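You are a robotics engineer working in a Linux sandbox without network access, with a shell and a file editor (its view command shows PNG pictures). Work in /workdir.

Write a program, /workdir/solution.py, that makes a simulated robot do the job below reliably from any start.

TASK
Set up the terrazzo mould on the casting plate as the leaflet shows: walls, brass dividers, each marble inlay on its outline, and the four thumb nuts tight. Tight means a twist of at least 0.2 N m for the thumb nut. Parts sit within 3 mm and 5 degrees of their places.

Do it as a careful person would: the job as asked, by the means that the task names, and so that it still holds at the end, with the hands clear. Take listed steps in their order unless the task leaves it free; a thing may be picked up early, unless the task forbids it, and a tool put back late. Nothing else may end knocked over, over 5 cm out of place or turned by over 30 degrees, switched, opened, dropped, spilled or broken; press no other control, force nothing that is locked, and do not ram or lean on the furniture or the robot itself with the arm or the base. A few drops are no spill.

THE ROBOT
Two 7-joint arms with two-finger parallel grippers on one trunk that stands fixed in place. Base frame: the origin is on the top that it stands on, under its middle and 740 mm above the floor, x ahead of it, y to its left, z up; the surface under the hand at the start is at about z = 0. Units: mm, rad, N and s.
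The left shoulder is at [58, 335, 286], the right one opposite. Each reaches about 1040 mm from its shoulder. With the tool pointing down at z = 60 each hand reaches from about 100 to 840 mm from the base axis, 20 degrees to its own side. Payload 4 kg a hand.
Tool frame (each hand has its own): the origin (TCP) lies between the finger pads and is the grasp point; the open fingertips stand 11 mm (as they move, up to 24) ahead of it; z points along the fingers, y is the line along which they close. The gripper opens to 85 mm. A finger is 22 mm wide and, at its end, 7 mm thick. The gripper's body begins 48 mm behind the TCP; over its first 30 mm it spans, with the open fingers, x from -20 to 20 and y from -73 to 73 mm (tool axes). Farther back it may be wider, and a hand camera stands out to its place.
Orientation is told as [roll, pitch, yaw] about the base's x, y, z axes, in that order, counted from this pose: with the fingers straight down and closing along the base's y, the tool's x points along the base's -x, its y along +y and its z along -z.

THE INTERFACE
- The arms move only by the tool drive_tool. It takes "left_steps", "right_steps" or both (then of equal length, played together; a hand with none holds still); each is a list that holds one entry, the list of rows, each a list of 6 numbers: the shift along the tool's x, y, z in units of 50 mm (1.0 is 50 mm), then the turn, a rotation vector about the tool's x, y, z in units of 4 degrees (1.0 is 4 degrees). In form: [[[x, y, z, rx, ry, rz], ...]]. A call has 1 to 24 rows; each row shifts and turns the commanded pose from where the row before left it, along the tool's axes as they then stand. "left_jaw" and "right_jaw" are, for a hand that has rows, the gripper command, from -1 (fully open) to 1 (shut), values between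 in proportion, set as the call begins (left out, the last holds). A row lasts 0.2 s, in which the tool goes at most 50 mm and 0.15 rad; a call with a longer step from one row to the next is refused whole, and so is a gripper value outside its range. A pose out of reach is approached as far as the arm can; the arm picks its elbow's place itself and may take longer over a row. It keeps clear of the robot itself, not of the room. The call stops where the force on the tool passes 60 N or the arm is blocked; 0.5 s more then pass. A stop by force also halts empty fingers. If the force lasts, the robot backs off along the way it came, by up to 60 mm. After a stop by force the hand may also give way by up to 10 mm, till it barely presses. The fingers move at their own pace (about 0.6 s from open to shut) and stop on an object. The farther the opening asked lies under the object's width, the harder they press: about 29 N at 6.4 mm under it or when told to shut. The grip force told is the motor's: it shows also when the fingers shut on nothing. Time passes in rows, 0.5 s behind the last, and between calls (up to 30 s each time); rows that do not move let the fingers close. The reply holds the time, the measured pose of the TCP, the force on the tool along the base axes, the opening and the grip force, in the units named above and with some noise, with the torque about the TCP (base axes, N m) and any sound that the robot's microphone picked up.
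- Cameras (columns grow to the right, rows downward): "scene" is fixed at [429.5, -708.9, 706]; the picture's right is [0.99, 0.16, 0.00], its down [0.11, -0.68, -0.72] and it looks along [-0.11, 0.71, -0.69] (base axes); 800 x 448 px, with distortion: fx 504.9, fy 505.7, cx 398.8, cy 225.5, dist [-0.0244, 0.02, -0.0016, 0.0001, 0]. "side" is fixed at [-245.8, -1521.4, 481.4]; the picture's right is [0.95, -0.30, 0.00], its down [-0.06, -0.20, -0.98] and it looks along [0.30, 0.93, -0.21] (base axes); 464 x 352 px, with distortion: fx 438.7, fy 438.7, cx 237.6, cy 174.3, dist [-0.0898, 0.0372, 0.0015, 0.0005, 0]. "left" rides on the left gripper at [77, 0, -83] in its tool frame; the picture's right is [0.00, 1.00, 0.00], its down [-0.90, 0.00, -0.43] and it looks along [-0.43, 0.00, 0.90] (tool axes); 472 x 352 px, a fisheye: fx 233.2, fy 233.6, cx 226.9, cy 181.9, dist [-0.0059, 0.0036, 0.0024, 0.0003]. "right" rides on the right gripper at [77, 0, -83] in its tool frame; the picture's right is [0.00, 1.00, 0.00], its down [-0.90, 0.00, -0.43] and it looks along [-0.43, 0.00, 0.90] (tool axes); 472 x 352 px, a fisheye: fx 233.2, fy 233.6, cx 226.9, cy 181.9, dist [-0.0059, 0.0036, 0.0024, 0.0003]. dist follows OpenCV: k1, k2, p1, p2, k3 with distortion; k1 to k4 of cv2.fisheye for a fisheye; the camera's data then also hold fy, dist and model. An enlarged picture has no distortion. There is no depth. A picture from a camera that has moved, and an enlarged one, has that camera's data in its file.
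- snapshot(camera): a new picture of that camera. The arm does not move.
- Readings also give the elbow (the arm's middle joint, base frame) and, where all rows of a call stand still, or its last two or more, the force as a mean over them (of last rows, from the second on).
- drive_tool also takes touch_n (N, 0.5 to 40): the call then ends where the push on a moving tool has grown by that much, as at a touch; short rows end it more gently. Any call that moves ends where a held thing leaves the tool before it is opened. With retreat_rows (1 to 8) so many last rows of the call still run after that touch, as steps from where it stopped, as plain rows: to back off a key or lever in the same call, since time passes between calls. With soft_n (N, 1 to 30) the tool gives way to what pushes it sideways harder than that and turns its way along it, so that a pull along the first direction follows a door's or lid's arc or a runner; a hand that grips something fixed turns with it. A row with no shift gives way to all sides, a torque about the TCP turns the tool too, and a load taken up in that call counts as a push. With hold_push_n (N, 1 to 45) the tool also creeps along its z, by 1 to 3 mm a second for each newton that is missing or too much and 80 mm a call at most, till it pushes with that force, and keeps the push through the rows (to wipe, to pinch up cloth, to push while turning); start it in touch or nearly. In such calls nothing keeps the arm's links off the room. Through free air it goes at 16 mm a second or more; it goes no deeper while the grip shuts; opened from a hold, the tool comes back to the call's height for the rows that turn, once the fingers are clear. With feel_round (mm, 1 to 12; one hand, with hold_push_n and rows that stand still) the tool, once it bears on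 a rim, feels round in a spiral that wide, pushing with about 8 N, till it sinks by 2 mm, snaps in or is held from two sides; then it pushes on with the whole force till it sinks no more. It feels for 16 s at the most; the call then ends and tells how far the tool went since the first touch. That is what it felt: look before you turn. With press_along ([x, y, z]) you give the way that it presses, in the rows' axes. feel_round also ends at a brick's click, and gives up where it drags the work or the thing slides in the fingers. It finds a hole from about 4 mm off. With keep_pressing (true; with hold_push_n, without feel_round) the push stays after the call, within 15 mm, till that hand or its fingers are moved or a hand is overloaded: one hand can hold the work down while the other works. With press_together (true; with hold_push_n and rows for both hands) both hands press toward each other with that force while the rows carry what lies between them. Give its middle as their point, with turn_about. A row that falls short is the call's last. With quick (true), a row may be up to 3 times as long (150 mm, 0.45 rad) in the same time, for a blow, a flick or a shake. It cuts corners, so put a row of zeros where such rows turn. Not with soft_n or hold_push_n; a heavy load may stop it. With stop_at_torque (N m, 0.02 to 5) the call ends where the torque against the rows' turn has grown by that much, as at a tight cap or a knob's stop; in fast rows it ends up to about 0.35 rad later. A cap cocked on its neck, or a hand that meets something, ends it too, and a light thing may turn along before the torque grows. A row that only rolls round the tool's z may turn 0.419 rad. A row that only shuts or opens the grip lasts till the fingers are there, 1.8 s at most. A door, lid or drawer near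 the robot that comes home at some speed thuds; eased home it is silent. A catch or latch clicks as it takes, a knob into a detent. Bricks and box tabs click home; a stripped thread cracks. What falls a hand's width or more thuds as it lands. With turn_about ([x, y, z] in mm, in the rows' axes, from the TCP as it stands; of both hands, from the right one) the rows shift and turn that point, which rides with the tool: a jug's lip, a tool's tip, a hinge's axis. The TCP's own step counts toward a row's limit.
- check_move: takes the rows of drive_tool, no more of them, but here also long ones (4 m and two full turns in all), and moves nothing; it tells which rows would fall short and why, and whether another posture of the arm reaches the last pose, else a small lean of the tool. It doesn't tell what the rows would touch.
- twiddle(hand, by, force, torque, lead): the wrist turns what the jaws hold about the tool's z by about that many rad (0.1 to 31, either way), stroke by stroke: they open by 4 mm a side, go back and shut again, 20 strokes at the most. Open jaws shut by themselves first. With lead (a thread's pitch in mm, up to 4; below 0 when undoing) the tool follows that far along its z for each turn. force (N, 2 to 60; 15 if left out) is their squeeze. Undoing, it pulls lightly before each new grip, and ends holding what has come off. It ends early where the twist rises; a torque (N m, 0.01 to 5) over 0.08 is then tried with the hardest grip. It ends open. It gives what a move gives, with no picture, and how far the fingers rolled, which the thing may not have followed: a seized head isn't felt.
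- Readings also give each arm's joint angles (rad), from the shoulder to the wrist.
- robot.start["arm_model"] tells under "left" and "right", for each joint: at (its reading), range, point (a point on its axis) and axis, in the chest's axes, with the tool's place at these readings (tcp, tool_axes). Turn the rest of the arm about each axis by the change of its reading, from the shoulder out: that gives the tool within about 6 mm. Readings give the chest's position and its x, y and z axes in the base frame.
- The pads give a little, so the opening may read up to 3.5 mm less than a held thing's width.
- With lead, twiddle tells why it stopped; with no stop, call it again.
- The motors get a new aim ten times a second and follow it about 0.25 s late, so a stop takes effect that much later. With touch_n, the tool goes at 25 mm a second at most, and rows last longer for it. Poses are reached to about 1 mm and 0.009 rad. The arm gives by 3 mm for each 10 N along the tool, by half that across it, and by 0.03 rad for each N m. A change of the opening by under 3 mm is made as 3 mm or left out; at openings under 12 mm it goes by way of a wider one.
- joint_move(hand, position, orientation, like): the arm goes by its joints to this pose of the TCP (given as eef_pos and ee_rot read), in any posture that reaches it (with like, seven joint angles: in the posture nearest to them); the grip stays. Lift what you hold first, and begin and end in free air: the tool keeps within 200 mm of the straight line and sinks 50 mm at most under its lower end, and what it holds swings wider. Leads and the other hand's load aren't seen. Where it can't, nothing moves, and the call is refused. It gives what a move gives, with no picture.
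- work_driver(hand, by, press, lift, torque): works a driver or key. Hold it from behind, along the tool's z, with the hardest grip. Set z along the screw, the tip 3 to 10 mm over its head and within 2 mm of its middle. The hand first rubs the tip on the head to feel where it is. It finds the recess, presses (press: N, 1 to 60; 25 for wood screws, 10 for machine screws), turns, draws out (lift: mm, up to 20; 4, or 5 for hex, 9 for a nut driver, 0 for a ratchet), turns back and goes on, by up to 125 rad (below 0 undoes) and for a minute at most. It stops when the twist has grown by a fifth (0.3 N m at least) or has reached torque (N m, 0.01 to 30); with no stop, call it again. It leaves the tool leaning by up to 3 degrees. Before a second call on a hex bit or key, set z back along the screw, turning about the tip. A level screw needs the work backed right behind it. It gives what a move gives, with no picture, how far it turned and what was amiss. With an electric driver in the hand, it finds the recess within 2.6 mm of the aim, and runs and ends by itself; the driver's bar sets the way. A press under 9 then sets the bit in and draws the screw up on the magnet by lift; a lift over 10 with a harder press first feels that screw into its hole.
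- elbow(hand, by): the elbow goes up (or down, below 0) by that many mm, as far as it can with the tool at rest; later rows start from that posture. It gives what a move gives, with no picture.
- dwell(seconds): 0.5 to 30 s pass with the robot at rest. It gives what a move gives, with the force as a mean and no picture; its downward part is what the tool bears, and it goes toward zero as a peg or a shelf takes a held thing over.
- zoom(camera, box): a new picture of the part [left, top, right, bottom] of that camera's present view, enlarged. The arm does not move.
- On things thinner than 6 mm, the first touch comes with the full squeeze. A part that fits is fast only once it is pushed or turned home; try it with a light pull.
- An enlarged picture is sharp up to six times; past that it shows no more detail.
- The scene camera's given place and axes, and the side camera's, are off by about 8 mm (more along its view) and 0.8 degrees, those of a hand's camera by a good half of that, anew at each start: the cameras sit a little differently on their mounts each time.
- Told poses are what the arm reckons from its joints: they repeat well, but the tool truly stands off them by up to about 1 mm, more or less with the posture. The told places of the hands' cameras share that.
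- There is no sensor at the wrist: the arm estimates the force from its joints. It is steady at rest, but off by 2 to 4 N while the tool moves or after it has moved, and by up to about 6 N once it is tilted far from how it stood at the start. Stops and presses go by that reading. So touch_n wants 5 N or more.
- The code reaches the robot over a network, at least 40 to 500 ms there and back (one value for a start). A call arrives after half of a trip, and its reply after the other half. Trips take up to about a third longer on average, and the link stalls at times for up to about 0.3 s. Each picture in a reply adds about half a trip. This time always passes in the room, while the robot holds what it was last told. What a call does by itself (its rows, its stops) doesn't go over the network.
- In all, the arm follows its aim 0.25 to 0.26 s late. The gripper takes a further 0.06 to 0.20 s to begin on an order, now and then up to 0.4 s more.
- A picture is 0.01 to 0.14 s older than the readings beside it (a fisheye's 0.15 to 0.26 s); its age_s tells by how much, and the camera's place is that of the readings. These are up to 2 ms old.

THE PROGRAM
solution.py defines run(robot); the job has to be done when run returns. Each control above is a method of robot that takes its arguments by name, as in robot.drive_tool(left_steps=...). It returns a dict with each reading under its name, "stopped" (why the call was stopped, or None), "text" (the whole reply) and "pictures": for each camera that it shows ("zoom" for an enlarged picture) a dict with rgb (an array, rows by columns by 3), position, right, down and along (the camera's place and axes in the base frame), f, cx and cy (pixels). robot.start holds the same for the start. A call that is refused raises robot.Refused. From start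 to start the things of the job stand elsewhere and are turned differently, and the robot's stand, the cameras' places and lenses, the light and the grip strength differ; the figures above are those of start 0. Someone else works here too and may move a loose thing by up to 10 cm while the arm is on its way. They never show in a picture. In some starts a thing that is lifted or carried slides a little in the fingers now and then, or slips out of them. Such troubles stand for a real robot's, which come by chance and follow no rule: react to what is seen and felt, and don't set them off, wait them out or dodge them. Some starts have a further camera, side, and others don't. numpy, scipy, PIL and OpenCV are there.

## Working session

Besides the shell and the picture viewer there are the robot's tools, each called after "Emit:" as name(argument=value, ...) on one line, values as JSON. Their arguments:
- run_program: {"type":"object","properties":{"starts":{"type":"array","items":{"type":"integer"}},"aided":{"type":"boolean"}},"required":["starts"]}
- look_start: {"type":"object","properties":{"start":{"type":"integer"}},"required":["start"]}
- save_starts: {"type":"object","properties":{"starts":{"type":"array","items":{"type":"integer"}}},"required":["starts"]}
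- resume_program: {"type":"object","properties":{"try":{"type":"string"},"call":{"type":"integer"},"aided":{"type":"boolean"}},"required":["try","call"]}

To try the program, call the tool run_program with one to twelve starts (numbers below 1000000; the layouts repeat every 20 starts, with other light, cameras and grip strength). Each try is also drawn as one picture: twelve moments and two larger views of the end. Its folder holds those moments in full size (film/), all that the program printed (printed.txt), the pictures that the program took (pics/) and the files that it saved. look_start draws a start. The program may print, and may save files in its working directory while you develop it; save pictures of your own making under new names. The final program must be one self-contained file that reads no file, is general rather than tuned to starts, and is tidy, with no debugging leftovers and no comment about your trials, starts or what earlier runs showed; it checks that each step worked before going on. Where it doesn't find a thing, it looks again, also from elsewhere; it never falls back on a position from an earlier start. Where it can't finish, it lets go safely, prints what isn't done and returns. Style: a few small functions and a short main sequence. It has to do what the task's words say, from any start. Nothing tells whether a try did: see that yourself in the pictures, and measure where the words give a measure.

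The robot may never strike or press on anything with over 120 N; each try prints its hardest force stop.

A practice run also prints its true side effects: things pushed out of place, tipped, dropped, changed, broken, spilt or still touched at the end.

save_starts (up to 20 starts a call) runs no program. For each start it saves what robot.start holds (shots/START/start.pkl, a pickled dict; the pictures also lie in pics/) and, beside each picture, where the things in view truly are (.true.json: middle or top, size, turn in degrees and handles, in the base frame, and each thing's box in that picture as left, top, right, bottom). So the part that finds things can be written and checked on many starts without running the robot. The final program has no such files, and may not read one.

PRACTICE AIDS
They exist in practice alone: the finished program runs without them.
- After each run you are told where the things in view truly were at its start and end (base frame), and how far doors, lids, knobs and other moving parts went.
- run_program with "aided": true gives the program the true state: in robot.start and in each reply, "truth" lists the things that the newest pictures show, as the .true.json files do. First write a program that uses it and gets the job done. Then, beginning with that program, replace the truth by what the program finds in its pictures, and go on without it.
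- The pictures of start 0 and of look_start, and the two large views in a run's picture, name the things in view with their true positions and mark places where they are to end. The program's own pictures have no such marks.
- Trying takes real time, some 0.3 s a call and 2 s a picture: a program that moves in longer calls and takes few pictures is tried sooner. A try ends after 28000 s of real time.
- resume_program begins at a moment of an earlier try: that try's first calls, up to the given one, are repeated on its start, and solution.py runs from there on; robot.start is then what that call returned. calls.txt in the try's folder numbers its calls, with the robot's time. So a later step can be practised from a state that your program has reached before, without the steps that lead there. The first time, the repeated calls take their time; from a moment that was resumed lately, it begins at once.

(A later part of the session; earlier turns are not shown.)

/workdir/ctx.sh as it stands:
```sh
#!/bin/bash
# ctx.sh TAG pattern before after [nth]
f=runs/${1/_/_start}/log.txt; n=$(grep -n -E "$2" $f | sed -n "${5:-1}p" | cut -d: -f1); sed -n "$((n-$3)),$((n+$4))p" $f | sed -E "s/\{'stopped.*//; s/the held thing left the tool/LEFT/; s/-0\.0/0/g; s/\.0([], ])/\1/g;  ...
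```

Emit:
run_program(starts=[0,1,2,3,4,6], aided=true)

```text
start 0: the program ran to its end; ended at 2833 s after 1268 calls; force stops 0; side effects: none; picture: runs/019_start0/film.png
truly, at the start (base frame, mm): side wall middle [379.0, 230.0, 14.0], turned -179.0 degrees; end wall middle [374.0, 435.0, 14.0], turned 167.0 degrees; side wall middle [389.0, 295.0, 14.0], turned -179.0 degrees; end wall middle [188.0, 465.0, 14.0], turned 68.0 degrees; long divider middle [369.0, -230.0, 18.0], turned 0.0 degrees; short divider middle [385.0, -270.0, 18.0], turned 0.0 degrees; short divider middle [385.0, -310.0, 18.0], turned 0.0 degrees; short divider middle [385.0, -350.0, 18.0], turned 0.0 degrees; round inlay middle [91.0, 84.0, 12.0], turned -120.0 degrees; round inlay middle [196.0, 297.0, 12.0], turned -168.0 degrees; square inlay middle [220.0, -1.0, 12.0], turned -170.0 degrees; square inlay middle [476.0, -180.0, 12.0], turned 85.0 degrees; round inlay middle [246.0, -281.0, 12.0], turned 109.0 degrees; round inlay middle [534.0, 166.0, 12.0], turned 52.0 degrees; hexagon inlay middle [145.0, -132.0, 12.0], turned 134.0 degrees; hexagon inlay middle [161.0, 132.0, 12.0], turned -43.0 degrees
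truly, at the end (base frame, mm): side wall middle [456.0, 0.0, 29.0], turned 90.0 degrees; end wall middle [385.0, -121.0, 29.0], turned 0.0 degrees; side wall middle [314.0, 1.0, 29.0], turned -90.0 degrees; end wall middle [384.0, 122.0, 29.0], turned 179.0 degrees; long divider middle [384.0, 1.0, 27.0], turned 90.0 degrees; short divider middle [384.0, -57.0, 27.0], turned 0.0 degrees; short divider middle [383.0, 58.0, 27.0], turned 180.0 degrees; short divider middle [384.0, 1.0, 27.0], turned 0.0 degrees; round inlay middle [414.0, -87.0, 27.0], turned -165.0 degrees; round inlay middle [356.0, 89.0, 27.0], turned -34.0 degrees; square inlay middle [413.0, -28.0, 27.0], turned 138.0 degrees; square inlay middle [356.0, 29.0, 27.0], turned 45.0 degrees; round inlay middle [356.0, -29.0, 27.0], turned -62.0 degrees; round inlay middle [414.0, 29.0, 27.0], turned 8.0 degrees; hexagon inlay middle [414.0, 87.0, 27.0], turned 30.0 degrees; hexagon inlay middle [356.0, -87.0, 27.0], turned 31.0 degrees

start 1: the simulator could not run this start; take another

start 2: the program ran to its end; ended at 615 s after 293 calls; force stops 0; side effects: none; picture: runs/019_start2/film.png
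truly, at the start (base frame, mm): side wall middle [354.0, 13.0, 14.0], turned -177.0 degrees; end wall middle [254.0, 160.0, 14.0], turned -161.0 degrees; side wall middle [345.0, 96.0, 14.0], turned -178.0 degrees; end wall middle [410.0, 342.0, 14.0], turned 63.0 degrees; long divider middle [385.0, -430.0, 18.0], turned 0.0 degrees; short divider middle [385.0, -470.0, 18.0], turned 0.0 degrees; short divider middle [385.0, -510.0, 18.0], turned 0.0 degrees; short divider middle [385.0, -550.0, 18.0], turned 0.0 degrees; round inlay middle [477.0, -393.0, 12.0], turned -109.0 degrees; round inlay middle [194.0, -158.0, 12.0], turned -114.0 degrees; square inlay middle [149.0, -426.0, 12.0], turned 139.0 degrees; square inlay middle [239.0, -310.0, 12.0], turned -79.0 degrees; round inlay middle [339.0, -384.0, 12.0], turned 126.0 degrees; round inlay middle [111.0, -247.0, 12.0], turned -92.0 degrees; hexagon inlay middle [142.0, -19.0, 12.0], turned -18.0 degrees; hexagon inlay middle [49.0, -431.0, 12.0], turned 7.0 degrees
truly, at the end (base frame, mm): side wall middle [331.0, 37.0, 14.0], turned -178.0 degrees; end wall middle [254.0, 160.0, 14.0], turned -161.0 degrees; side wall middle [260.0, 66.0, 14.0], turned -177.0 degrees; end wall middle [410.0, 342.0, 14.0], turned 63.0 degrees; long divider middle [385.0, -430.0, 18.0], turned 0.0 degrees; short divider middle [385.0, -470.0, 18.0], turned 0.0 degrees; short divider middle [385.0, -510.0, 18.0], turned 0.0 degrees; short divider middle [385.0, -550.0, 18.0], turned 0.0 degrees; round inlay middle [477.0, -393.0, 12.0], turned -109.0 degrees; round inlay middle [194.0, -158.0, 12.0], turned -114.0 degrees; square inlay middle [149.0, -426.0, 12.0], turned 139.0 degrees; square inlay middle [239.0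, -310.0, 12.0], turned -79.0 degrees; round inlay middle [339.0, -384.0, 12.0], turned 126.0 degrees; round inlay middle [111.0, -247.0, 12.0], turned -92.0 degrees; hexagon inlay middle [142.0, -19.0, 12.0], turned -18.0 degrees; hexagon inlay middle [49.0, -431.0, 12.0], turned 7.0 degrees
Not done, as the fingers don't get round the side wall. Still to be set: side wall, side wall, end wall, end wall, long divider, short divider, short divider, short divider, black hexagon inlay, black hexagon inlay, blue round inlay, blue round inlay, red square inlay, red square inlay, green round inlay, green round inlay, thumb nut, thumb nut, thumb nut, thumb nut.

start 3: the program ran to its end; ended at 2196 s after 882 calls; force stops 0; side effects: none; picture: runs/019_start3/film.png
truly, at the start (base frame, mm): side wall middle [344.0, 142.0, 14.0], turned 180.0 degrees; end wall middle [335.0, 245.0, 14.0], turned 180.0 degrees; side wall middle [387.0, 194.0, 14.0], turned -176.0 degrees; end wall middle [283.0, 361.0, 14.0], turned 82.0 degrees; long divider middle [371.0, -286.0, 12.0], turned 9.0 degrees; short divider middle [385.0, -370.0, 18.0], turned 0.0 degrees; short divider middle [385.0, -410.0, 18.0], turned 0.0 degrees; short divider middle [385.0, -450.0, 18.0], turned 0.0 degrees; round inlay middle [167.0, -34.0, 12.0], turned 47.0 degrees; round inlay middle [102.0, -90.0, 12.0], turned 48.0 degrees; square inlay middle [255.0, -375.0, 12.0], turned 177.0 degrees; square inlay middle [177.0, 44.0, 12.0], turned -74.0 degrees; round inlay middle [213.0, -172.0, 12.0], turned 53.0 degrees; round inlay middle [155.0, 136.0, 12.0], turned 131.0 degrees; hexagon inlay middle [256.0, 69.0, 12.0], turned 117.0 degrees; hexagon inlay middle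 [510.0, -171.0, 12.0], turned 88.0 degrees
truly, at the end (base frame, mm): side wall middle [315.0, -100.0, 29.0], turned -90.0 degrees; end wall middle [385.0, -221.0, 29.0], turned 0.0 degrees; side wall middle [456.0, -100.0, 29.0], turned 90.0 degrees; end wall middle [385.0, 21.0, 29.0], turned 180.0 degrees; long divider middle [385.0, -100.0, 27.0], turned -90.0 degrees; short divider middle [386.0, -100.0, 27.0], turned 0.0 degrees; short divider middle [385.0, -158.0, 27.0], turned 0.0 degrees; short divider middle [386.0, -42.0, 27.0], turned 0.0 degrees; round inlay middle [415.0, -186.0, 27.0], turned 2.0 degrees; round inlay middle [356.0, -14.0, 27.0], turned 4.0 degrees; square inlay middle [356.0, -71.0, 27.0], turned 44.0 degrees; square inlay middle [415.0, -130.0, 27.0], turned 45.0 degrees; round inlay middle [356.0, -130.0, 27.0], turned 137.0 degrees; round inlay middle [414.0, -71.0, 27.0], turned 86.0 degrees; hexagon inlay middle [357.0, -188.0, 27.0], turned 91.0 degrees; hexagon inlay middle [414.0, -14.0, 27.0], turned 150.0 degrees

start 4: the program ran to its end; ended at 779 s after 326 calls; force stops 0; side effects: none; picture: runs/019_start4/film.png
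truly, at the start (base frame, mm): side wall middle [365.0, 110.0, 14.0], turned 171.0 degrees; end wall middle [348.0, 431.0, 14.0], turned 47.0 degrees; side wall middle [266.0, 189.0, 14.0], turned -178.0 degrees; end wall middle [215.0, 322.0, 14.0], turned 1.0 degrees; long divider middle [378.0, -299.0, 12.0], turned 0.0 degrees; short divider middle [385.0, -370.0, 18.0], turned 0.0 degrees; short divider middle [385.0, -410.0, 18.0], turned 0.0 degrees; short divider middle [385.0, -450.0, 18.0], turned 0.0 degrees; round inlay middle [285.0, -422.0, 12.0], turned 75.0 degrees; round inlay middle [327.0, 254.0, 12.0], turned 88.0 degrees; square inlay middle [215.0, 15.0, 12.0], turned 124.0 degrees; square inlay middle [201.0, -134.0, 12.0], turned -17.0 degrees; round inlay middle [267.0, -156.0, 12.0], turned -1.0 degrees; round inlay middle [97.0, -136.0, 12.0], turned -6.0 degrees; hexagon inlay middle [205.0, -56.0, 12.0], turned 76.0 degrees; hexagon inlay middle [247.0, -337.0, 12.0], turned 73.0 degrees
truly, at the end (base frame, mm): side wall middle [316.0, -101.0, 29.0], turned -90.0 degrees; end wall middle [385.0, -222.0, 29.0], turned 0.0 degrees; side wall middle [456.0, -100.0, 29.0], turned 90.0 degrees; end wall middle [386.0, 20.0, 29.0], turned 180.0 degrees; long divider middle [386.0, -100.0, 27.0], turned -90.0 degrees; short divider middle [418.0, -289.0, 2.0], turned -2.0 degrees; short divider middle [385.0, -410.0, 18.0], turned 0.0 degrees; short divider middle [385.0, -450.0, 18.0], turned 0.0 degrees; round inlay middle [285.0, -422.0, 12.0], turned 75.0 degrees; round inlay middle [327.0, 254.0, 12.0], turned 88.0 degrees; square inlay middle [215.0, 15.0, 12.0], turned 124.0 degrees; square inlay middle [201.0, -134.0, 12.0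], turned -17.0 degrees; round inlay middle [267.0, -156.0, 12.0], turned -1.0 degrees; round inlay middle [97.0, -136.0, 12.0], turned -6.0 degrees; hexagon inlay middle [205.0, -56.0, 12.0], turned 76.0 degrees; hexagon inlay middle [247.0, -337.0, 12.0], turned 73.0 degrees
Not done, as no way to take the short divider. Still to be set: short divider, short divider, short divider, black hexagon inlay, black hexagon inlay, blue round inlay, blue round inlay, red square inlay, red square inlay, green round inlay, green round inlay, thumb nut, thumb nut, thumb nut, thumb nut.

start 6: the program ran to its end; ended at 2213 s after 886 calls; force stops 0; side effects: none; picture: runs/019_start6/film.png
truly, at the start (base frame, mm): side wall middle [248.0, 181.0, 14.0], turned -1.0 degrees; end wall middle [372.0, 441.0, 14.0], turned -66.0 degrees; side wall middle [376.0, 248.0, 14.0], turned 180.0 degrees; end wall middle [228.0, 441.0, 14.0], turned -7.0 degrees; long divider middle [377.0, -203.0, 12.0], turned -1.0 degrees; short divider middle [385.0, -270.0, 18.0], turned 0.0 degrees; short divider middle [385.0, -310.0, 18.0], turned 0.0 degrees; short divider middle [385.0, -350.0, 18.0], turned 0.0 degrees; round inlay middle [303.0, -411.0, 12.0], turned -95.0 degrees; round inlay middle [212.0, 366.0, 12.0], turned 176.0 degrees; square inlay middle [502.0, 148.0, 12.0], turned -3.0 degrees; square inlay middle [203.0, 15.0, 12.0], turned 121.0 degrees; round inlay middle [518.0, -154.0, 12.0], turned -27.0 degrees; round inlay middle [514.0, -56.0, 12.0], turned -112.0 degrees; hexagon inlay middle [170.0, 91.0, 12.0], turned 66.0 degrees; hexagon inlay middle [117.0, -210.0, 12.0], turned 6.0 degrees
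truly, at the end (base frame, mm): side wall middle [315.0, 0.0, 29.0], turned -90.0 degrees; end wall middle [384.0, -121.0, 29.0], turned -1.0 degrees; side wall middle [456.0, 0.0, 29.0], turned 90.0 degrees; end wall middle [387.0, 121.0, 29.0], turned 180.0 degrees; long divider middle [385.0, 1.0, 27.0], turned 89.0 degrees; short divider middle [384.0, -58.0, 27.0], turned 0.0 degrees; short divider middle [385.0, 0.0, 27.0], turned 0.0 degrees; short divider middle [392.0, 60.0, 41.0], turned -179.0 degrees; round inlay middle [415.0, -88.0, 27.0], turned -140.0 degrees; round inlay middle [357.0, 87.0, 27.0], turned 55.0 degrees; square inlay middle [356.0, 29.0, 27.0], turned -45.0 degrees; square inlay middle [415.0, -29.0, 27.0], turned -135.0 degrees; round inlay middle [357.0, -29.0, 27.0], turned -103.0 degrees; round inlay middle [415.0, 29.0, 27.0], turned 9.0 degrees; hexagon inlay middle [414.0, 87.0, 27.0], turned 151.0 degrees; hexagon inlay middle [356.0, -87.0, 27.0], turned -91.0 degrees
```

```bash
cd /workdir && cat > ev.sh <<'E'
#!/bin/bash
# events per try
for d in runs/$1_start${2:-*}; do echo "== ${d#runs/}"; awk '/LOOK_FOR/{on=1} on||!/found/' $d/log.txt | grep -E '^PUT FAILED|DROP|TOPPLE|!!|GAVE|Error|^END|hand_over|VACANT|  found|LOWELBOW|DRAG|UNWIND|set_down' | grep -v -E "!! dropped" | sed -E "s/^ *//; s/, / /g; s/-0\.0/0/g; s/\.[0-9]([] ])/\1/g; s/(found) [a-z ]*\[[0-9 ]* ([0-9]+)\]/\1 \2/; s/ (inlay|divider)//g; s/'//g; s/ next.*//" | cut -c1-${W:-120} | uniq | head -${N:-40} | tr '\n' ';' | sed 's/;DROP/\nDROP/g'; echo; done
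E
N=70 ./ev.sh 019
```

```text
== 019_start0
!! the side wall isnt where it was call 112;found 127 [(side wall 0.79 [447 284 0 0 0 -178] TRUE [-0 0 0] yaw 0 tilt 0)];set_down
DROP short [407 5 87 0 0 158] on plate;found 289 [(short/0 0.82 [406 -15 40 2 -3 -41] TRUE [0 -0 0] yaw -180 tilt 87)];hand_over;!! the short is off its place call 330;UNWIND
DROP blue round [296 6 59 0 -0 -38] on plate;found 563 [(blue round 0.84 [248 -11 0 0 0 0] TRUE [0 -0 0] yaw -0 tilt 180)]
DROP red square [174 90 30 0 0 -78] ;found 623 [(red square 0.82 [198 44 0 0 0 9] TRUE [0 0 0] yaw -0 tilt 0)];!! the red square doesnt go in call 723;set_down
DROP red square [263 -158 53 -0 -0 58] ;found 791 [(red square 0.83 [286 -183 0 0 0 42] TRUE [-0 -0 0] yaw 0 tilt 0)];!! the red square is off its place call 950;!! the red square isnt where it was call 958;found 970 [(red square 0.73 [402 -16 21 31 -1 47] TRUE [-0 -0 0] yaw 0 tilt 122)]
DROP thumb nut [420 160 59 -0 0 -55] on plate;found 1043 [(thumb nut/0 0.63 [444 189 0 0 0 5] )];DRAG (thumb nut/0 0.63 [444 189 0 0 0 5] ) [ 4.66 17.39  0.  ];!! the thumb nut was out of the fingers reach call 1052;found 1067 [(thumb nut/0 0.69 [447 204 0 0 0 3] )];set_down;UNWIND;END real 3797 cpu 225 calls 1268 pics 302;
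== 019_start1
!! the arm fell short call 123;!! the side wall slipped out call 124;found 136 [(side wall 0.79 [430 -2 15 0 0 101] TRUE [-0 0 0] yaw 0 tilt 0)]
DROP short [384 58 64 0 0 -180] on plate;found 281 [(short 0.91 [382 58 15 0 0 0] TRUE [3 0 0] yaw 0 tilt 0)]
DROP black hexagon [319 -25 64 -0 0 90] on plate;found 396 [(black hexagon 0.82 [309 -17 43 -1 1 24] TRUE [0 -0 0] yaw -1 tilt 0)];set_down
DROP red square [213 112 52 0 0 -84] ;found 595 [(red square 0.86 [205 108 0 0 0 19] TRUE [-0 -0 0] yaw -0 tilt 0)];UNWIND
DROP thumb nut [491 209 48 -0 -0 -35] ;found 725 [(thumb nut/2 0.77 [516 286 0 0 0 0] )];set_down;
== 019_start2
DROP side wall [333 36 52 0 0 -176] ;found 94 [(side wall 0.86 [332 37 0 0 0 -178] TRUE [0 0 0] yaw 0 tilt 0)];!! the fingers dont get round the side wall call 106;!! the fingers dont get round the side wall call 119;!! the fingers dont get round the side wall call 133;!! the fingers dont get round the side wall call 144;!! the fingers dont get round the side wall call 156;UNWIND;!! the fingers dont get round the side wall call 171;!! the fingers dont get round the side wall call 183;!! the fingers dont get round the side wall call 195;!! the fingers dont get round the side wall call 211;!! the fingers dont get round the side wall call 222;!! the fingers dont get round the side wall call 237;!! the fingers dont get round the side wall call 249;!! the fingers dont get round the side wall call 261;!! the fingers dont get round the side wall call 272;!! the fingers dont get round the side wall call 290;END real 802 cpu 94 calls 293 pics 63;
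== 019_start3
DROP short [401 -74 88 -0 0 0] on plate;found 243 [(short/0 0.81 [409 -127 40 0 -3 28] TRUE [-0 0 -0] yaw 0 tilt 92)];hand_over;UNWIND
DROP blue round [228 -170 57 0 -0 -14] ;found 449 [(blue round/0 0.83 [244 -185 0 0 0 150] TRUE [0 -0 0] yaw 90 tilt 90)];set_down;UNWIND;set_down
DROP thumb nut [469 161 55 0 0 -48] ;found 747 [(thumb nut 0.86 [469 192 0 0 0 0] )];END real 2959 cpu 136 calls 882 pics 209;
== 019_start4
DROP short [422 -216 87 -0 0 0] on plate;found 254 [(short/0 0.87 [413 -293 0 0 0 -2] TRUE [-0 0 0] yaw -0 tilt 90)];DRAG (short/0 0.87 [413 -293 0 0 0 -2] TRUE [-0 0 0] yaw -0 tilt 90) [4.24 4.24 0.  ];UNWIND;!! the short was out of the fingers reach call 265;found 278 [(short/0 0.84 [417 -290 0 0 0 -2] TRUE [0 -0 0] yaw 0 tilt 90)];DRAG (short/0 0.84 [417 -290 0 0 0 -2] TRUE [0 -0 0] yaw 0 tilt 90) [2  0.78 0.  ];!! the short was out of the fingers reach call 287;found 300 [(short/0 0.84 [418 -290 0 0 0 -2] TRUE [-0 -0 0] yaw 0 tilt 90)];DRAG (short/0 0.84 [418 -290 0 0 0 -2] TRUE [-0 -0 0] yaw 0 tilt 90) [-2   0.78  0.  ];!! the short was out of the fingers reach call 310;found 323 [(short/0 0.83 [418 -289 0 0 0 -2] TRUE [0 0 0] yaw 0 tilt 90)];DRAG (short/0 0.83 [418 -289 0 0 0 -2] TRUE [0 0 0] yaw 0 tilt 90) [0. 0. 0.];!! no way to take the short call 323;DRAG (short/0 0.83 [418 -289 0 0 0 -2] TRUE [0 0 0] yaw 0 tilt 90) [0. 0. 0.];!! no way to take the short call 323;DRAG (short/0 0.83 [418 -289 0 0 0 -2] TRUE [0 0 0] yaw 0 tilt 90) [0. 0. 0.];!! no way to take the short call 323;DRAG (short/0 0.83 [418 -289 0 0 0 -2] TRUE [0 0 0] yaw 0 tilt 90) [0. 0. 0.];!! no way to take the short call 323;DRAG (short/0 0.83 [418 -289 0 0 0 -2] TRUE [0 0 0] yaw 0 tilt 90) [0. 0. 0.];!! no way to take the short call 323;DRAG (short/0 0.83 [418 -289 0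 0 0 -2] TRUE [0 0 0] yaw 0 tilt 90) [0. 0. 0.];!! no way to take the short call 323;DRAG (short/0 0.83 [418 -289 0 0 0 -2] TRUE [0 0 0] yaw 0 tilt 90) [0. 0. 0.];!! no way to take the short call 323;DRAG (short/0 0.83 [418 -289 0 0 0 -2] TRUE [0 0 0] yaw 0 tilt 90) [0. 0. 0.];!! no way to take the short call 323;DRAG (short/0 0.83 [418 -289 0 0 0 -2] TRUE [0 0 0] yaw 0 tilt 90) [0. 0. 0.];!! no way to take the short call 323;DRAG (short/0 0.83 [418 -289 0 0 0 -2] TRUE [0 0 0] yaw 0 tilt 90) [0. 0. 0.];!! no way to take the short call 323;DRAG (short/0 0.83 [418 -289 0 0 0 -2] TRUE [0 0 0] yaw 0 tilt 90) [0. 0. 0.];!! no way to take the short call 323;DRAG (short/0 0.83 [418 -289 0 0 0 -2] TRUE [0 0 0] yaw 0 tilt 90) [0. 0. 0.];!! no way to take the short call 323;UNWIND;END real 1112 cpu 133 calls 326 pics 83;
== 019_start6
UNWIND
DROP side wall [303 55 77 0 0 -63] on plate;found 101 [(side wall 0.82 [296 83 15 0 0 -51] TRUE [0 0 0] yaw -0 tilt 0)];set_down
DROP end wall [384 135 76 0 -0 -166] on plate;found 253 [(end wall 0.76 [377 134 30 0 -14 -165] TRUE [-1 -0 0] yaw 0 tilt 14)];!! the short is off its place call 333;UNWIND;set_down
DROP thumb nut [540 214 46 0 0 -31] ;found 733 [(thumb nut 0.91 [546 283 0 0 0 0] )];END real 3067 cpu 168 calls 886 pics 211;
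```

```bash
cd /workdir && sed -i 's/s\/, \/ \/g;/s\/, \/ \/g; s\/ J( -?[0-9.]+){7}\/\/;/' ctx.sh && W=150 ./ctx.sh 019_6 "is off its place" 22 48 | grep -v settled | sed -E 's/F \[[^]]* ([-0-9.]+)\]/Fz\1/; s/short divider/sd/'
```

```text
 #320 r 1 {'right_jaw': 1.0} t613 [405.3 -350.1 35.5] Fz2.5 g 2.6    
 fit [321] sd 0.86 [384.9 -350.1 6 0.1 0 -0.3] d [0.1 -0.1 0 0 0 -0.1] TRUE [0.1 0.1 0] yaw 0 tilt 0
 #322 r 5  t615 [405.1 -349.6 68.3] Fz-0.8 g 2.6    
 set_in
 #323 r 24  t621 [401.8 -9.8 118.2] Fz0.8 g 2.6    
 #324 r 8  t623 [362 56.4 93.9] Fz0.5 g 2.6    
 #325 r 2  t624 [364.9 56.8 92.6] Fz-0.2 g 2.6    
 held 326 sd 0.92 [385.5 56.9 63.2 0 0.2 180] d [0 0.1 0 0 0 -0.1] TRUE [-0.6 -0.1 -0.2] yaw 0 tilt 0
 fit [326] mould 0.80 [384.6 -0.8 15 0 0 -90.3] d [0.1 0.2 0 0 0 -0.1] 
 #327 r 2  t626 [364.6 57.7 76.7] Fz1.2 g 2.6    
 held 328 sd 0.91 [385.1 57.7 47.3 0 0.1 179.4] d [0 0 0 0 0 0] TRUE [0.1 -0.3 -0.3] yaw 1 tilt 0
 fit [328] mould 0.76 [384.6 -0.7 15 0 0 -90.3] d [-0.1 0.1 0 0 0 -0.1] 
 #329 r 10 {'touch_n': 7.0} t629 [364 57.7 63.4] Fz1.7 g 2.6    
 #330 r 13 {'touch_n': 7.0} t632 [364.1 57.8 44.5] Fz2.1 g 2.6   STOP in row 12 (right hand): touch 
 #331 r 1 {'right_jaw': 0.69} t634 [364.2 57.8 44.5] Fz2.7 g 12.9    
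 #332 r 9  t636 [364.6 57.7 99.7] Fz0.4 g 12.9    
 inspect
 fit [333] mould 0.77 [384.8 -0.8 15 0 0 -90.3] d [0 0.3 0 0 0 -0.1] 
 fit [333] sd 0.70 [379.3 57.8 15 0 0 179.6] d [5.8 -0.5 0 0 0 -0.1] TRUE [-5.7 -0.3 0] yaw 0 tilt 0
 !! the sd is off its place call 333
 free_hands
 #334 r 4  t638 [364.1 57.7 115] Fz0.7 g 12.9    
 approach
 plan sd right c1.1 off20 d18 p0 r0 o18  [378.9 57.8 15 0 0 179.7]
 #336 r 1 {'right_jaw': -0.18} t640 [364 57.7 114.7] Fz0.7 g 50.2    
 #337 r 3  t641 [359.4 57.6 131.6] Fz1.8 g 50.2    
 #338 r 2  t642 [359.2 58 132.6] Fz0.8 g 50.2    
 fit [339] sd 0.87 [379.3 57.9 15 0 0 179.7] d [-0.5 -0.1 0 0 0 0] TRUE [-5.7 -0.2 0] yaw 0 tilt 0
 plan sd right c1.1 off20 d18 p0 r0 o18  [379.3 57.9 15 0 0 179.7]
 pick
 #341 r 1 {'right_jaw': 0.58} t645 [359.2 57.9 132.6] Fz0.9 g 18.2    
 #342 r 3  t646 [359 57.9 76.6] Fz1.3 g 18.2    
 fit [343] sd 0.65 [379.4 57.8 15 0 0 179.6] d [0 0 0 0 0 -0.1] TRUE [-5.6 -0.2 0] yaw 0 tilt 0
 #344 r 12 {'touch_n': 11.2} t650 [359 58.3 44.4] Fz2.1 g 18.2    
 #345 r 1 {'right_jaw': 1.0} t651 [359.2 58.4 44.6] Fz2.2 g 2.6    
 fit [346] sd 0.57 [379.4 58.3 15 0.1 0 179.4] d [0 -0.1 0 0 0 -0.1] TRUE [-5.6 0.3 0] yaw 1 tilt 0
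 #347 r 5  t653 [358.8 58.4 76.5] Fz-1.4 g 2.6    
 set_in
 #348 r 3  t655 [364.7 57.2 93.5] Fz-0.5 g 2.6    
 #349 r 2  t656 [364.5 57.2 94.2] Fz0.4 g 2.6    
 held 350 sd 0.82 [385.7 57.3 65.6 0.1 5.9 179.9] d [-1.1 0 1 0 5.9 0.1] TRUE [-5.4 0.3 -1.1] yaw 0 tilt 0
 fit [350] mould 0.80 [384.5 -0.7 15 0 0 -90.3] d [0 0 0 0 0 -0.2] 
 #351 r 3  t658 [367.1 57.5 78.6] Fz3.1 g 2.6    
 held 352 sd 0.70 [385.7 57.8 48.3 -0.3 0.9 180] d [0 0 0 0 0 0] TRUE [-5.4 -0.2 -1.4] yaw 0 tilt 4
 fit [352] mould 0.79 [384.6 -0.6 15 0 0 -90.3] d [-0.1 0.1 0 0 0 -0.1] 
 #353 r 2  t659 [367.2 57.3 79] Fz5.2 g 3.3    
 #354 r 2  t660 [367 57.2 77.9] Fz5.9 g 2.6    
 #355 r 10 {'touch_n': 7.0} t663 [365.9 57.4 64] Fz5.2 g 2.6    
 #356 r 2  t664 [365.9 57.4 63.8] Fz5.2 g 2.6    
 #357 r 2  t665 [366.3 57.6 64.2] Fz4.5 g 2.6    
 #358 r 2  t667 [366.6 57.1 64.1] Fz3.3 g 2.6    
 #359 r 13 {'touch_n': 7.0} t669 [368.2 57.3 50.6] Fz1.1 g 2.6   STOP in row 10 (right hand): touch 
 held 360 sd 0.87 [386.2 57.1 21.7 0 -1.3 179.1] d [0.3 0.2 1.6 0 -1.5 -0.3] TRUE [-4.4 0.1 7.4] yaw 1 tilt 14
 fit [360] mould 0.77 [384.6 -0.5 15 0 0 -90.2] d [-0.2 0.1 0 0 0 0] 
 #361 r 8  t672 [367.1 57 79.2] Fz-1 g 2.6    
 #362 r 3  t674 [365.8 57.7 92.1] Fz0 g 2.6    
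 held 363 sd 0.77 [384.4 57.7 63.6 0.3 0 180] d [0 0 0 0 0 0] TRUE [-4.6 -0.3 7.4] yaw 0 tilt 15
 fit [363] mould 0.75 [384.7 -0.6 15 0 0 -90.3] d [-0.1 0.2 0 0 0 -0.1] 
 #364 r 2  t675 [366.4 56.6 75.6] Fz-0.8 g 2.6    
 held 365 sd 0.83 [386.2 56.7 41.3 -0.1 7.1 -180] d [-1.1 0.1 -5.9 0 6.9 0.1] TRUE [-5.9 -0.4 13.2] yaw -0 tilt 15
 fit [365] mould 0.76 [384.4 -0.7 15 0 0 -90.2] d [0 -0.1 0 0 0 0] 
 #366 r 2  t677 [369 57.4 81.9] Fz0.6 g 2.6    
 #367 r 2  t678 [368.8 57.6 83.5] Fz0.8 g 2.6    
```

```bash
cd /workdir && W=130 ./ctx.sh 019_6 "held 365" -3 44 | grep -v -E "settled|mould|r 2  t" | sed -E 's/F \[[^]]* ([-0-9.]+)\]/Fz\1/; s/short divider/sd/' | head -32; W=150 ./ctx.sh 019_0 "is off its place" 3 0; python ov.py 019_6 333 343 350 352 360 365 2>&1 | tail -1; cat ov.py
```

```text
 inspect
 fit [330] mould 0.68 [384.6 -0.3 15 0 0 -90] d [0.5 -0.2 0 0 0 0] 
 fit [330] short divider 0.60 [387.8 57.1 15 0 0 -0.3] d [3.2 -0.5 0 0 0 -0.3] TRUE [-2.8 -0.1 0] yaw 0 tilt 0
 !! the short divider is off its place call 330
from off import *
import os
if os.path.exists('v/a.png'): os.remove('v/a.png')
r=Run(sys.argv[1]); ns=[min(r.raw,key=lambda k:abs(k-int(n))) for n in sys.argv[2:]]; c=min(len(ns),2 if len(ns)<=4 else 3 if len(ns)<=6 else 4)
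cv2.imwrite('v/a.png',mosaic([r.overlay(n,{1:1.8,2:1.5,3:1.1,4:.85}[c]) for n in ns],c))./ctx.sh: line 3: n--3: arithmetic syntax error in expression (error token is "3")
```

View /workdir/v/a.png

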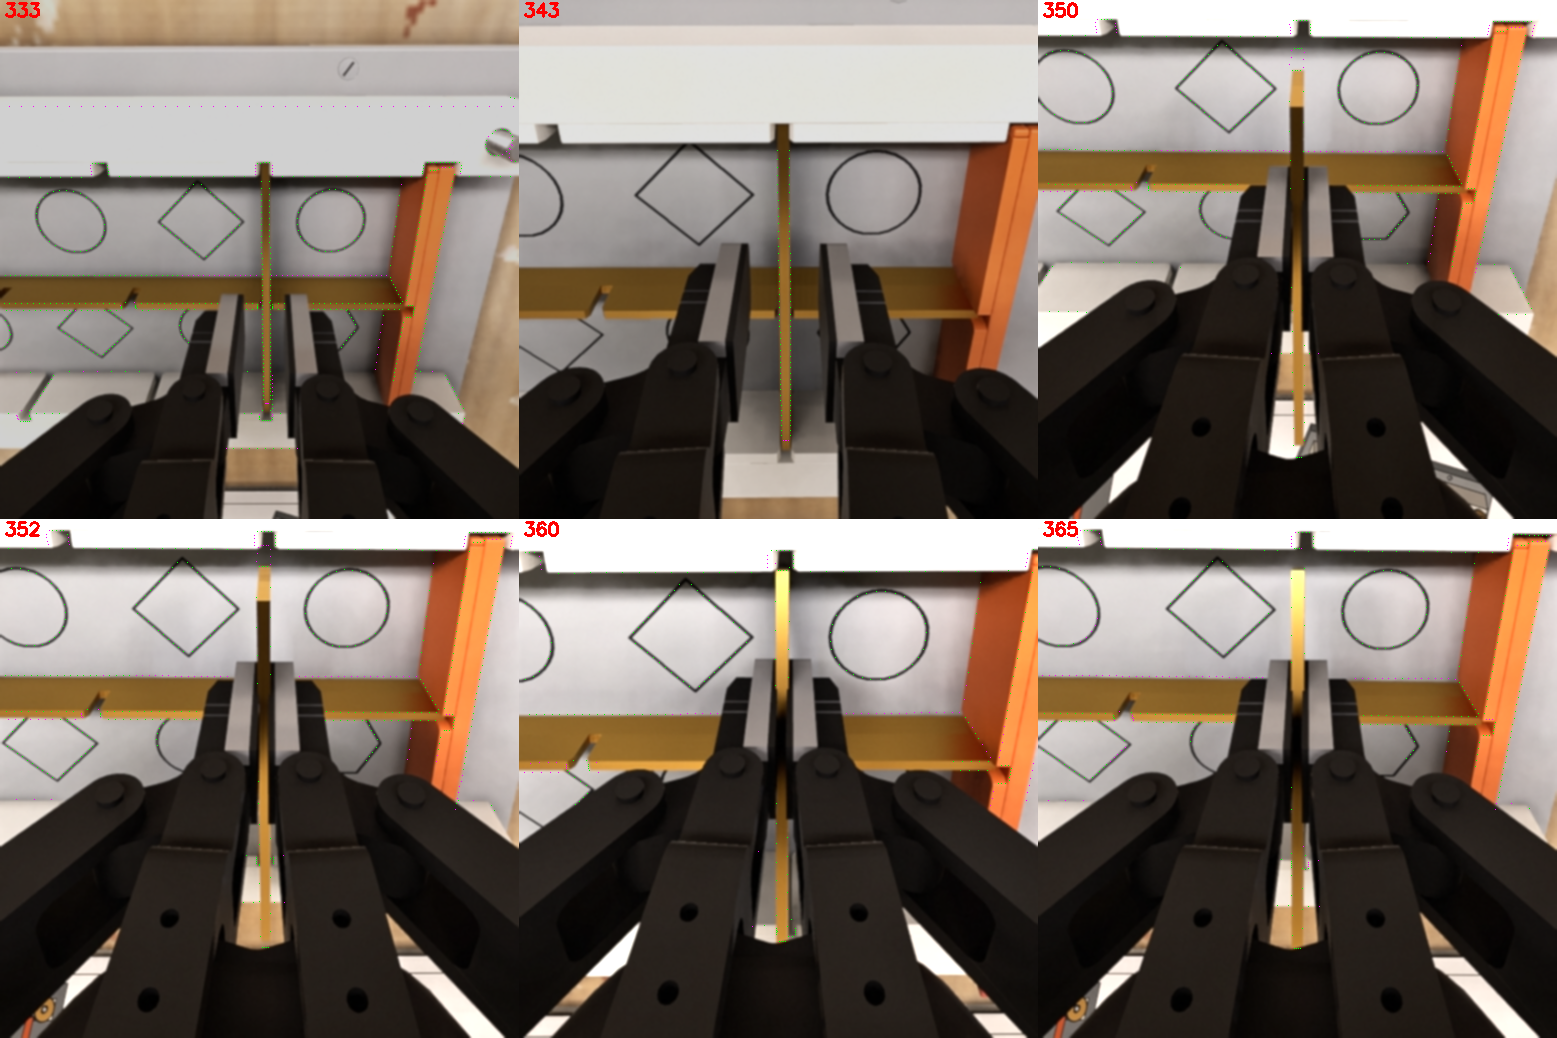

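```bash
cd /workdir && f(){ sed -E 's/F \[[^]]* ([-0-9.]+)\]/Fz\1/; s/short divider/sd/; s/ square inlay//' | grep -v -E "settled|mould"; }; W=260 ./ctx.sh 019_1 "fell short" 8 4 | f; tail -4 runs/019_start1/log.txt | cut -c1-200; echo; W=130 ./ctx.sh 019_0 "doesn't go in" 92 0 | f | grep -v "r 2  t" | head -42
```

```text
 #118 l 2  t253 [456 -1 80.7] Fz2.9 g 23.9    
 #119 l 2  t255 [456 -1 80.6] Fz4.9 g 23.9    
 #120 l 21 {'touch_n': 7.0} t256 [455.8 -0.7 80.2] Fz-2.2 g 23.9   STOP in row 4 (left hand): touch 
 held 121 side wall 0.58 [455.7 -0.3 46.9 0.1 -3.4 89.9] d [0.4 0 -0.8 0 -3.6 0] TRUE [0.1 -0.3 0.1] yaw 0 tilt 4
 #122 l 4  t259 [455.5 -1.3 83.7] Fz-11.4 g 23.9    
 #123 l 4  t260 [451.8 -0.7 93] Fz-42.1 g 23.9    
 !! the arm fell short call 123
 free_hands
 #124 l 5  t262 [455.5 2.4 138.7] Fz2.3 g 0   STOP in row 5 (left hand): LEFT 
 !! the side wall slipped out call 124
 free_hands
     #738 l 1 {'left_jaw': 1.0} t1390 [517.0, 283.5, 26.6] F [1.2, -0.1, 2.7] g 27.6 J 0.4 0.9 0.1 1.5 0.4 1.1 -2.5    
    fit [739] thumb nut/2 0.85 [516.1, 286.7, 0.0, -0.3, -0.0, -75.1] d [0.2, 0.1, 0.0, 0.0, 0.0, -0.0] 
     #740 l 5  t1393 [517.3, 283.8, 56.9] F [0.4, 0.0, -0.5] g 27.6 J 0.4 0.9 0.0 1.5 0.4 1.1 -2.5    
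  set_down

 #662 l 2  t1165 [414 -29 93.6] Fz0.1 g 24    
 held 663 red 0.52 [413.5 -29.8 71.1 -0.1 0.1 -47.2] d [0 -0.6 7.3 0 0 -2.3] TRUE [-8 1.3 -1.1] yaw 1 tilt 47
 #664 l 2  t1166 [414.1 -27.8 69.4] Fz0.6 g 24    
 held 665 red 0.53 [413.7 -28.5 46.8 0.2 0 -45.7] d [0 0.1 -0.1 0 0 -0.8] TRUE [-7.2 0.5 -0.8] yaw 2 tilt 47
 #666 l 2  t1168 [414.6 -29.6 69.1] Fz0 g 24    
 #667 l 2  t1169 [414.4 -28.3 70.2] Fz-0.4 g 24    
 #668 l 11 {'touch_n': 7.0} t1172 [414.5 -28.8 55.1] Fz0.6 g 24    
 #669 l 2  t1173 [414.6 -28.6 56.7] Fz0.4 g 24    
 #670 l 14 {'touch_n': 7.0} t1175 [414.5 -29 43.9] Fz1.2 g 24   STOP in row 10 (left hand): touch 
 held 671 red 0.43 [414.2 -29.8 21.2 -0.1 -0.2 -44.1] d [0 0.1 0 0 0 0.4] TRUE [-7.7 0.5 -1.2] yaw 2 tilt 47
 #672 l 9  t1178 [414 -28.1 73.1] Fz-0.2 g 24    
 #673 l 3  t1179 [414.9 -28.7 86.8] Fz0 g 24    
 held 674 red 0.49 [414.5 -29.4 64.3 -0.1 0.1 -45] d [0 0 0.1 0 0 -0.1] TRUE [-8.4 0.6 -1.3] yaw 2 tilt 47
 #675 l 2  t1181 [414 -28.8 69.3] Fz0.9 g 24    
 held 676 red 0.51 [413.5 -29.5 46.8 -0.1 0.2 -45.3] d [0 -0.1 0 0 0 -0.2] TRUE [-7.8 0 -1.8] yaw 2 tilt 47
 #677 l 2  t1182 [414.2 -28.9 69.4] Fz0.7 g 24    
 #678 l 10 {'touch_n': 7.0} t1185 [414.4 -29.2 57.3] Fz0.9 g 24    
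 #679 l 14 {'touch_n': 7.0} t1188 [414.6 -29 43.9] Fz2.1 g 24   STOP in row 10 (left hand): touch 
 held 680 red 0.39 [414.3 -29.6 21.1 0.3 0 -44.3] d [0 0.1 -0.2 0 0 0.5] TRUE [-7.7 0.3 -1.1] yaw 2 tilt 47
 #681 l 9  t1190 [414.9 -29.4 73.5] Fz-0.9 g 24    
 #682 l 3  t1192 [413.7 -27.5 86.8] Fz0 g 24    
 held 683 red 0.50 [413.3 -28.2 64.4 0 0 -45] d [0 -0.1 0.3 0 0 0.2] TRUE [-8.2 0.7 -1.4] yaw 2 tilt 47
 #684 l 2  t1193 [414.1 -29.5 69.2] Fz-0.6 g 24    
 held 685 red 0.54 [413.7 -30.2 46.6 0 0.1 -45] d [0 0 -0.1 0 0 0] TRUE [-7.7 1.1 -1.7] yaw 2 tilt 47
 #686 l 2  t1195 [415.4 -29.1 69.3] Fz-0.6 g 24    
 #687 l 2  t1196 [415.3 -29.2 69.4] Fz-0.5 g 24    
 #688 l 10 {'touch_n': 7.0} t1198 [415.1 -30.4 56.6] Fz-0.5 g 24    
 #689 l 2  t1200 [415.3 -30.5 56.8] Fz-0.3 g 24    
 #690 l 2  t1200 [415.2 -30.4 56.6] Fz-0.4 g 24    
 #691 l 14 {'touch_n': 7.0} t1203 [415.8 -30.2 43.6] Fz1.5 g 24   STOP in row 10 (left hand): touch 
 held 692 red 0.42 [415.4 -30.9 20.9 0 0.1 -45.6] d [0 0.1 -0.1 0 0 -0.7] TRUE [-8 0.3 -0.9] yaw 3 tilt 47
 #693 l 9  t1206 [415.7 -30.6 74.1] Fz0 g 24    
 #694 l 3  t1207 [414.4 -27.3 86.8] Fz-0.4 g 24    
 held 695 red 0.58 [414 -28 64.4 0 -0.1 -44.6] d [0 0 0.2 0 0 0.5] TRUE [-7.8 0.8 -1.4] yaw 3 tilt 47
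 #696 l 2  t1209 [414.2 -28.8 68.9] Fz0.7 g 24    
 held 697 red 0.53 [413.8 -29.6 46.2 0 0 -44.6] d [0 0 -0.3 0 0 0.1] TRUE [-7.3 0.6 -1.2] yaw 3 tilt 47
 #698 l 2  t1210 [413.8 -29 69.2] Fz1 g 24    
 #699 l 2  t1211 [413.4 -28.1 70.3] Fz0.5 g 24    
 #700 l 11 {'touch_n': 7.0} t1214 [413.6 -28.4 55.6] Fz0.7 g 24    
 #701 l 2  t1215 [413.5 -28.5 56.7] Fz0.8 g 24    
 #702 l 14 {'touch_n': 7.0} t1218 [413 -28.4 43.7] Fz1.7 g 24   STOP in row 11 (left hand): touch 
 held 703 red 0.44 [412.7 -29.1 20.9 0.1 -0.1 -44.6] d [0 0.1 -0.1 0 0 0] TRUE [-8.3 0.4 -0.9] yaw 3 tilt 47
```

```bash
cd /workdir && f(){ sed -E 's/F \[[^]]* ([-0-9.]+)\]/Fz\1/; s/short divider/sd/; s/ square inlay//' | grep -v -E "settled|mould"; }; W=130 ./ctx.sh 019_0 "held 663" 14 0 | f; echo; W=130 ./ctx.sh 019_1 "fell short" 30 0 | f | head -19; echo;  W=130 ./ctx.sh 019_0 "red square inlay is off" 13 0 | f; cat runs/019_start1/printed.txt | tail -3; ls runs/019_start1; tail -2 runs/019_start1/calls.txt
```

```text
 #652 l 2  t1147 [198.6 44.2 60.3] Fz0.7 g 39.2    
 #653 l 12 {'touch_n': 11.2} t1150 [198.6 44.9 29.8] Fz0 g 39.2    
 #654 l 2  t1151 [198.9 43.7 29.7] Fz0 g 39.2    
 #655 l 2  t1152 [197.5 44 29.6] Fz-0.7 g 39.2    
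 #656 l 2  t1153 [198.7 44.1 30] Fz-0.5 g 39.2    
 #657 l 1 {'left_jaw': 1.0} t1154 [198.7 44.1 29.8] Fz-0.8 g 24    
 fit [658] red 0.79 [198.5 44.4 0 -0.1 0 -170.6] d [-0.3 -0.2 0 0 0 -0.1] TRUE [0.5 0.2 0] yaw -0 tilt 0
 #659 l 5  t1156 [198.5 43.4 60.1] Fz-2 g 24    
 set_in
 #660 l 24  t1162 [318.1 69.1 94.2] Fz-0.1 g 24    
 #661 l 6  t1164 [413.7 -27.8 94.9] Fz0 g 24    
 #662 l 2  t1165 [414 -29 93.6] Fz0.1 g 24    
 held 663 red 0.52 [413.5 -29.8 71.1 -0.1 0.1 -47.2] d [0 -0.6 7.3 0 0 -2.3] TRUE [-8 1.3 -1.1] yaw 1 tilt 47

 #102 l 1 {'left_jaw': 0.08} t228 [372.4 234.5 175.5] Fz0.4 g 39.5    
 #103 l 5  t230 [372.8 233.5 59.5] Fz0.6 g 39.5    
 fit [104] side wall 0.46 [372.6 234.1 0 0 0 178.4] d [0.1 0.1 0 0 0 0] TRUE [0.6 0.1 0] yaw -0 tilt 0
 #105 l 2  t232 [372.7 234.7 60.7] Fz0.4 g 39.5    
 #106 l 2  t233 [372.7 234.7 60.6] Fz0.3 g 39.5    
 #107 l 2  t234 [372.7 233.9 60.7] Fz1 g 39.5    
 #108 l 11 {'touch_n': 11.2} t237 [372.8 233.7 33.4] Fz1.8 g 39.5    
 #109 l 1 {'left_jaw': 1.0} t238 [373 233.6 33.6] Fz2.6 g 23.9    
 fit [110] side wall 0.55 [372.9 233.6 0 0.1 0 178.4] d [-0.3 0 0 0 0 0.1] TRUE [-0.1 -0.4 0] yaw -0 tilt 0
 #111 l 5  t241 [372.5 233.6 60.3] Fz-2.1 g 23.9    
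 set_in
 #112 l 17  t245 [455.2 0 110.8] Fz-1.7 g 23.9    
 #113 l 2  t246 [455.2 0.1 110.1] Fz-0.5 g 23.9    
 held 114 side wall 0.64 [455.2 0.2 77.4 -0.1 0.2 89.8] d [0 0.1 0.9 0 0 0] TRUE [-0.2 0.2 -0.4] yaw 0 tilt 0
 #115 l 2  t248 [456 -0.7 93.4] Fz-0.6 g 23.9    
 held 116 side wall 0.60 [456 -0.4 60.9 0 -0.3 89.8] d [0 0 0.2 0 0 0.1] TRUE [0.5 0 -0.9] yaw 0 tilt 0
 #117 l 11 {'touch_n': 7.0} t252 [456.1 -1.3 80.8] Fz2.5 g 23.9    
 #118 l 2  t253 [456 -1 80.7] Fz2.9 g 23.9    
 #119 l 2  t255 [456 -1 80.6] Fz4.9 g 23.9    

 fit [946] black hexagon inlay 0.80 [413.4 87.7 15 0 0 -89.9] d [-0.1 -0.5 0 0 0 0] TRUE [0.7 0.6 0] yaw -0 tilt 0
 inspect
 fit [947] black hexagon inlay 0.85 [355.6 -87 15 0 0 90.7] d [-0.6 -0.4 0 0 0 0.7] TRUE [0 -0.4 0] yaw 0 tilt 0
 inspect
 fit [948] blue round inlay 0.76 [414.1 28.9 15 0 0 -44.9] d [0.7 -0.6 0 0 0 0] TRUE [-0.2 0 0] yaw -0 tilt 0
 inspect
 fit [949] blue round inlay 0.83 [355.3 -29.2 15 0 0 -44.8] d [1 -0.5 0 0 0 0] TRUE [0.4 0.7 0] yaw -0 tilt 180
 inspect
 fit [950] red 0.77 [412.1 -25.9 15 0 0 -43.4] d [-3.1 0.3 0 0 0 1.7] TRUE [-7.8 -0.6 5] yaw 0 tilt 122
 !! the red is off its place call 950
fits.pkl
log.txt
pics
printed.txt
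solution.py
states.pkl
views.pkltail: cannot open 'runs/019_start1/calls.txt' for reading: No such file or directory
```

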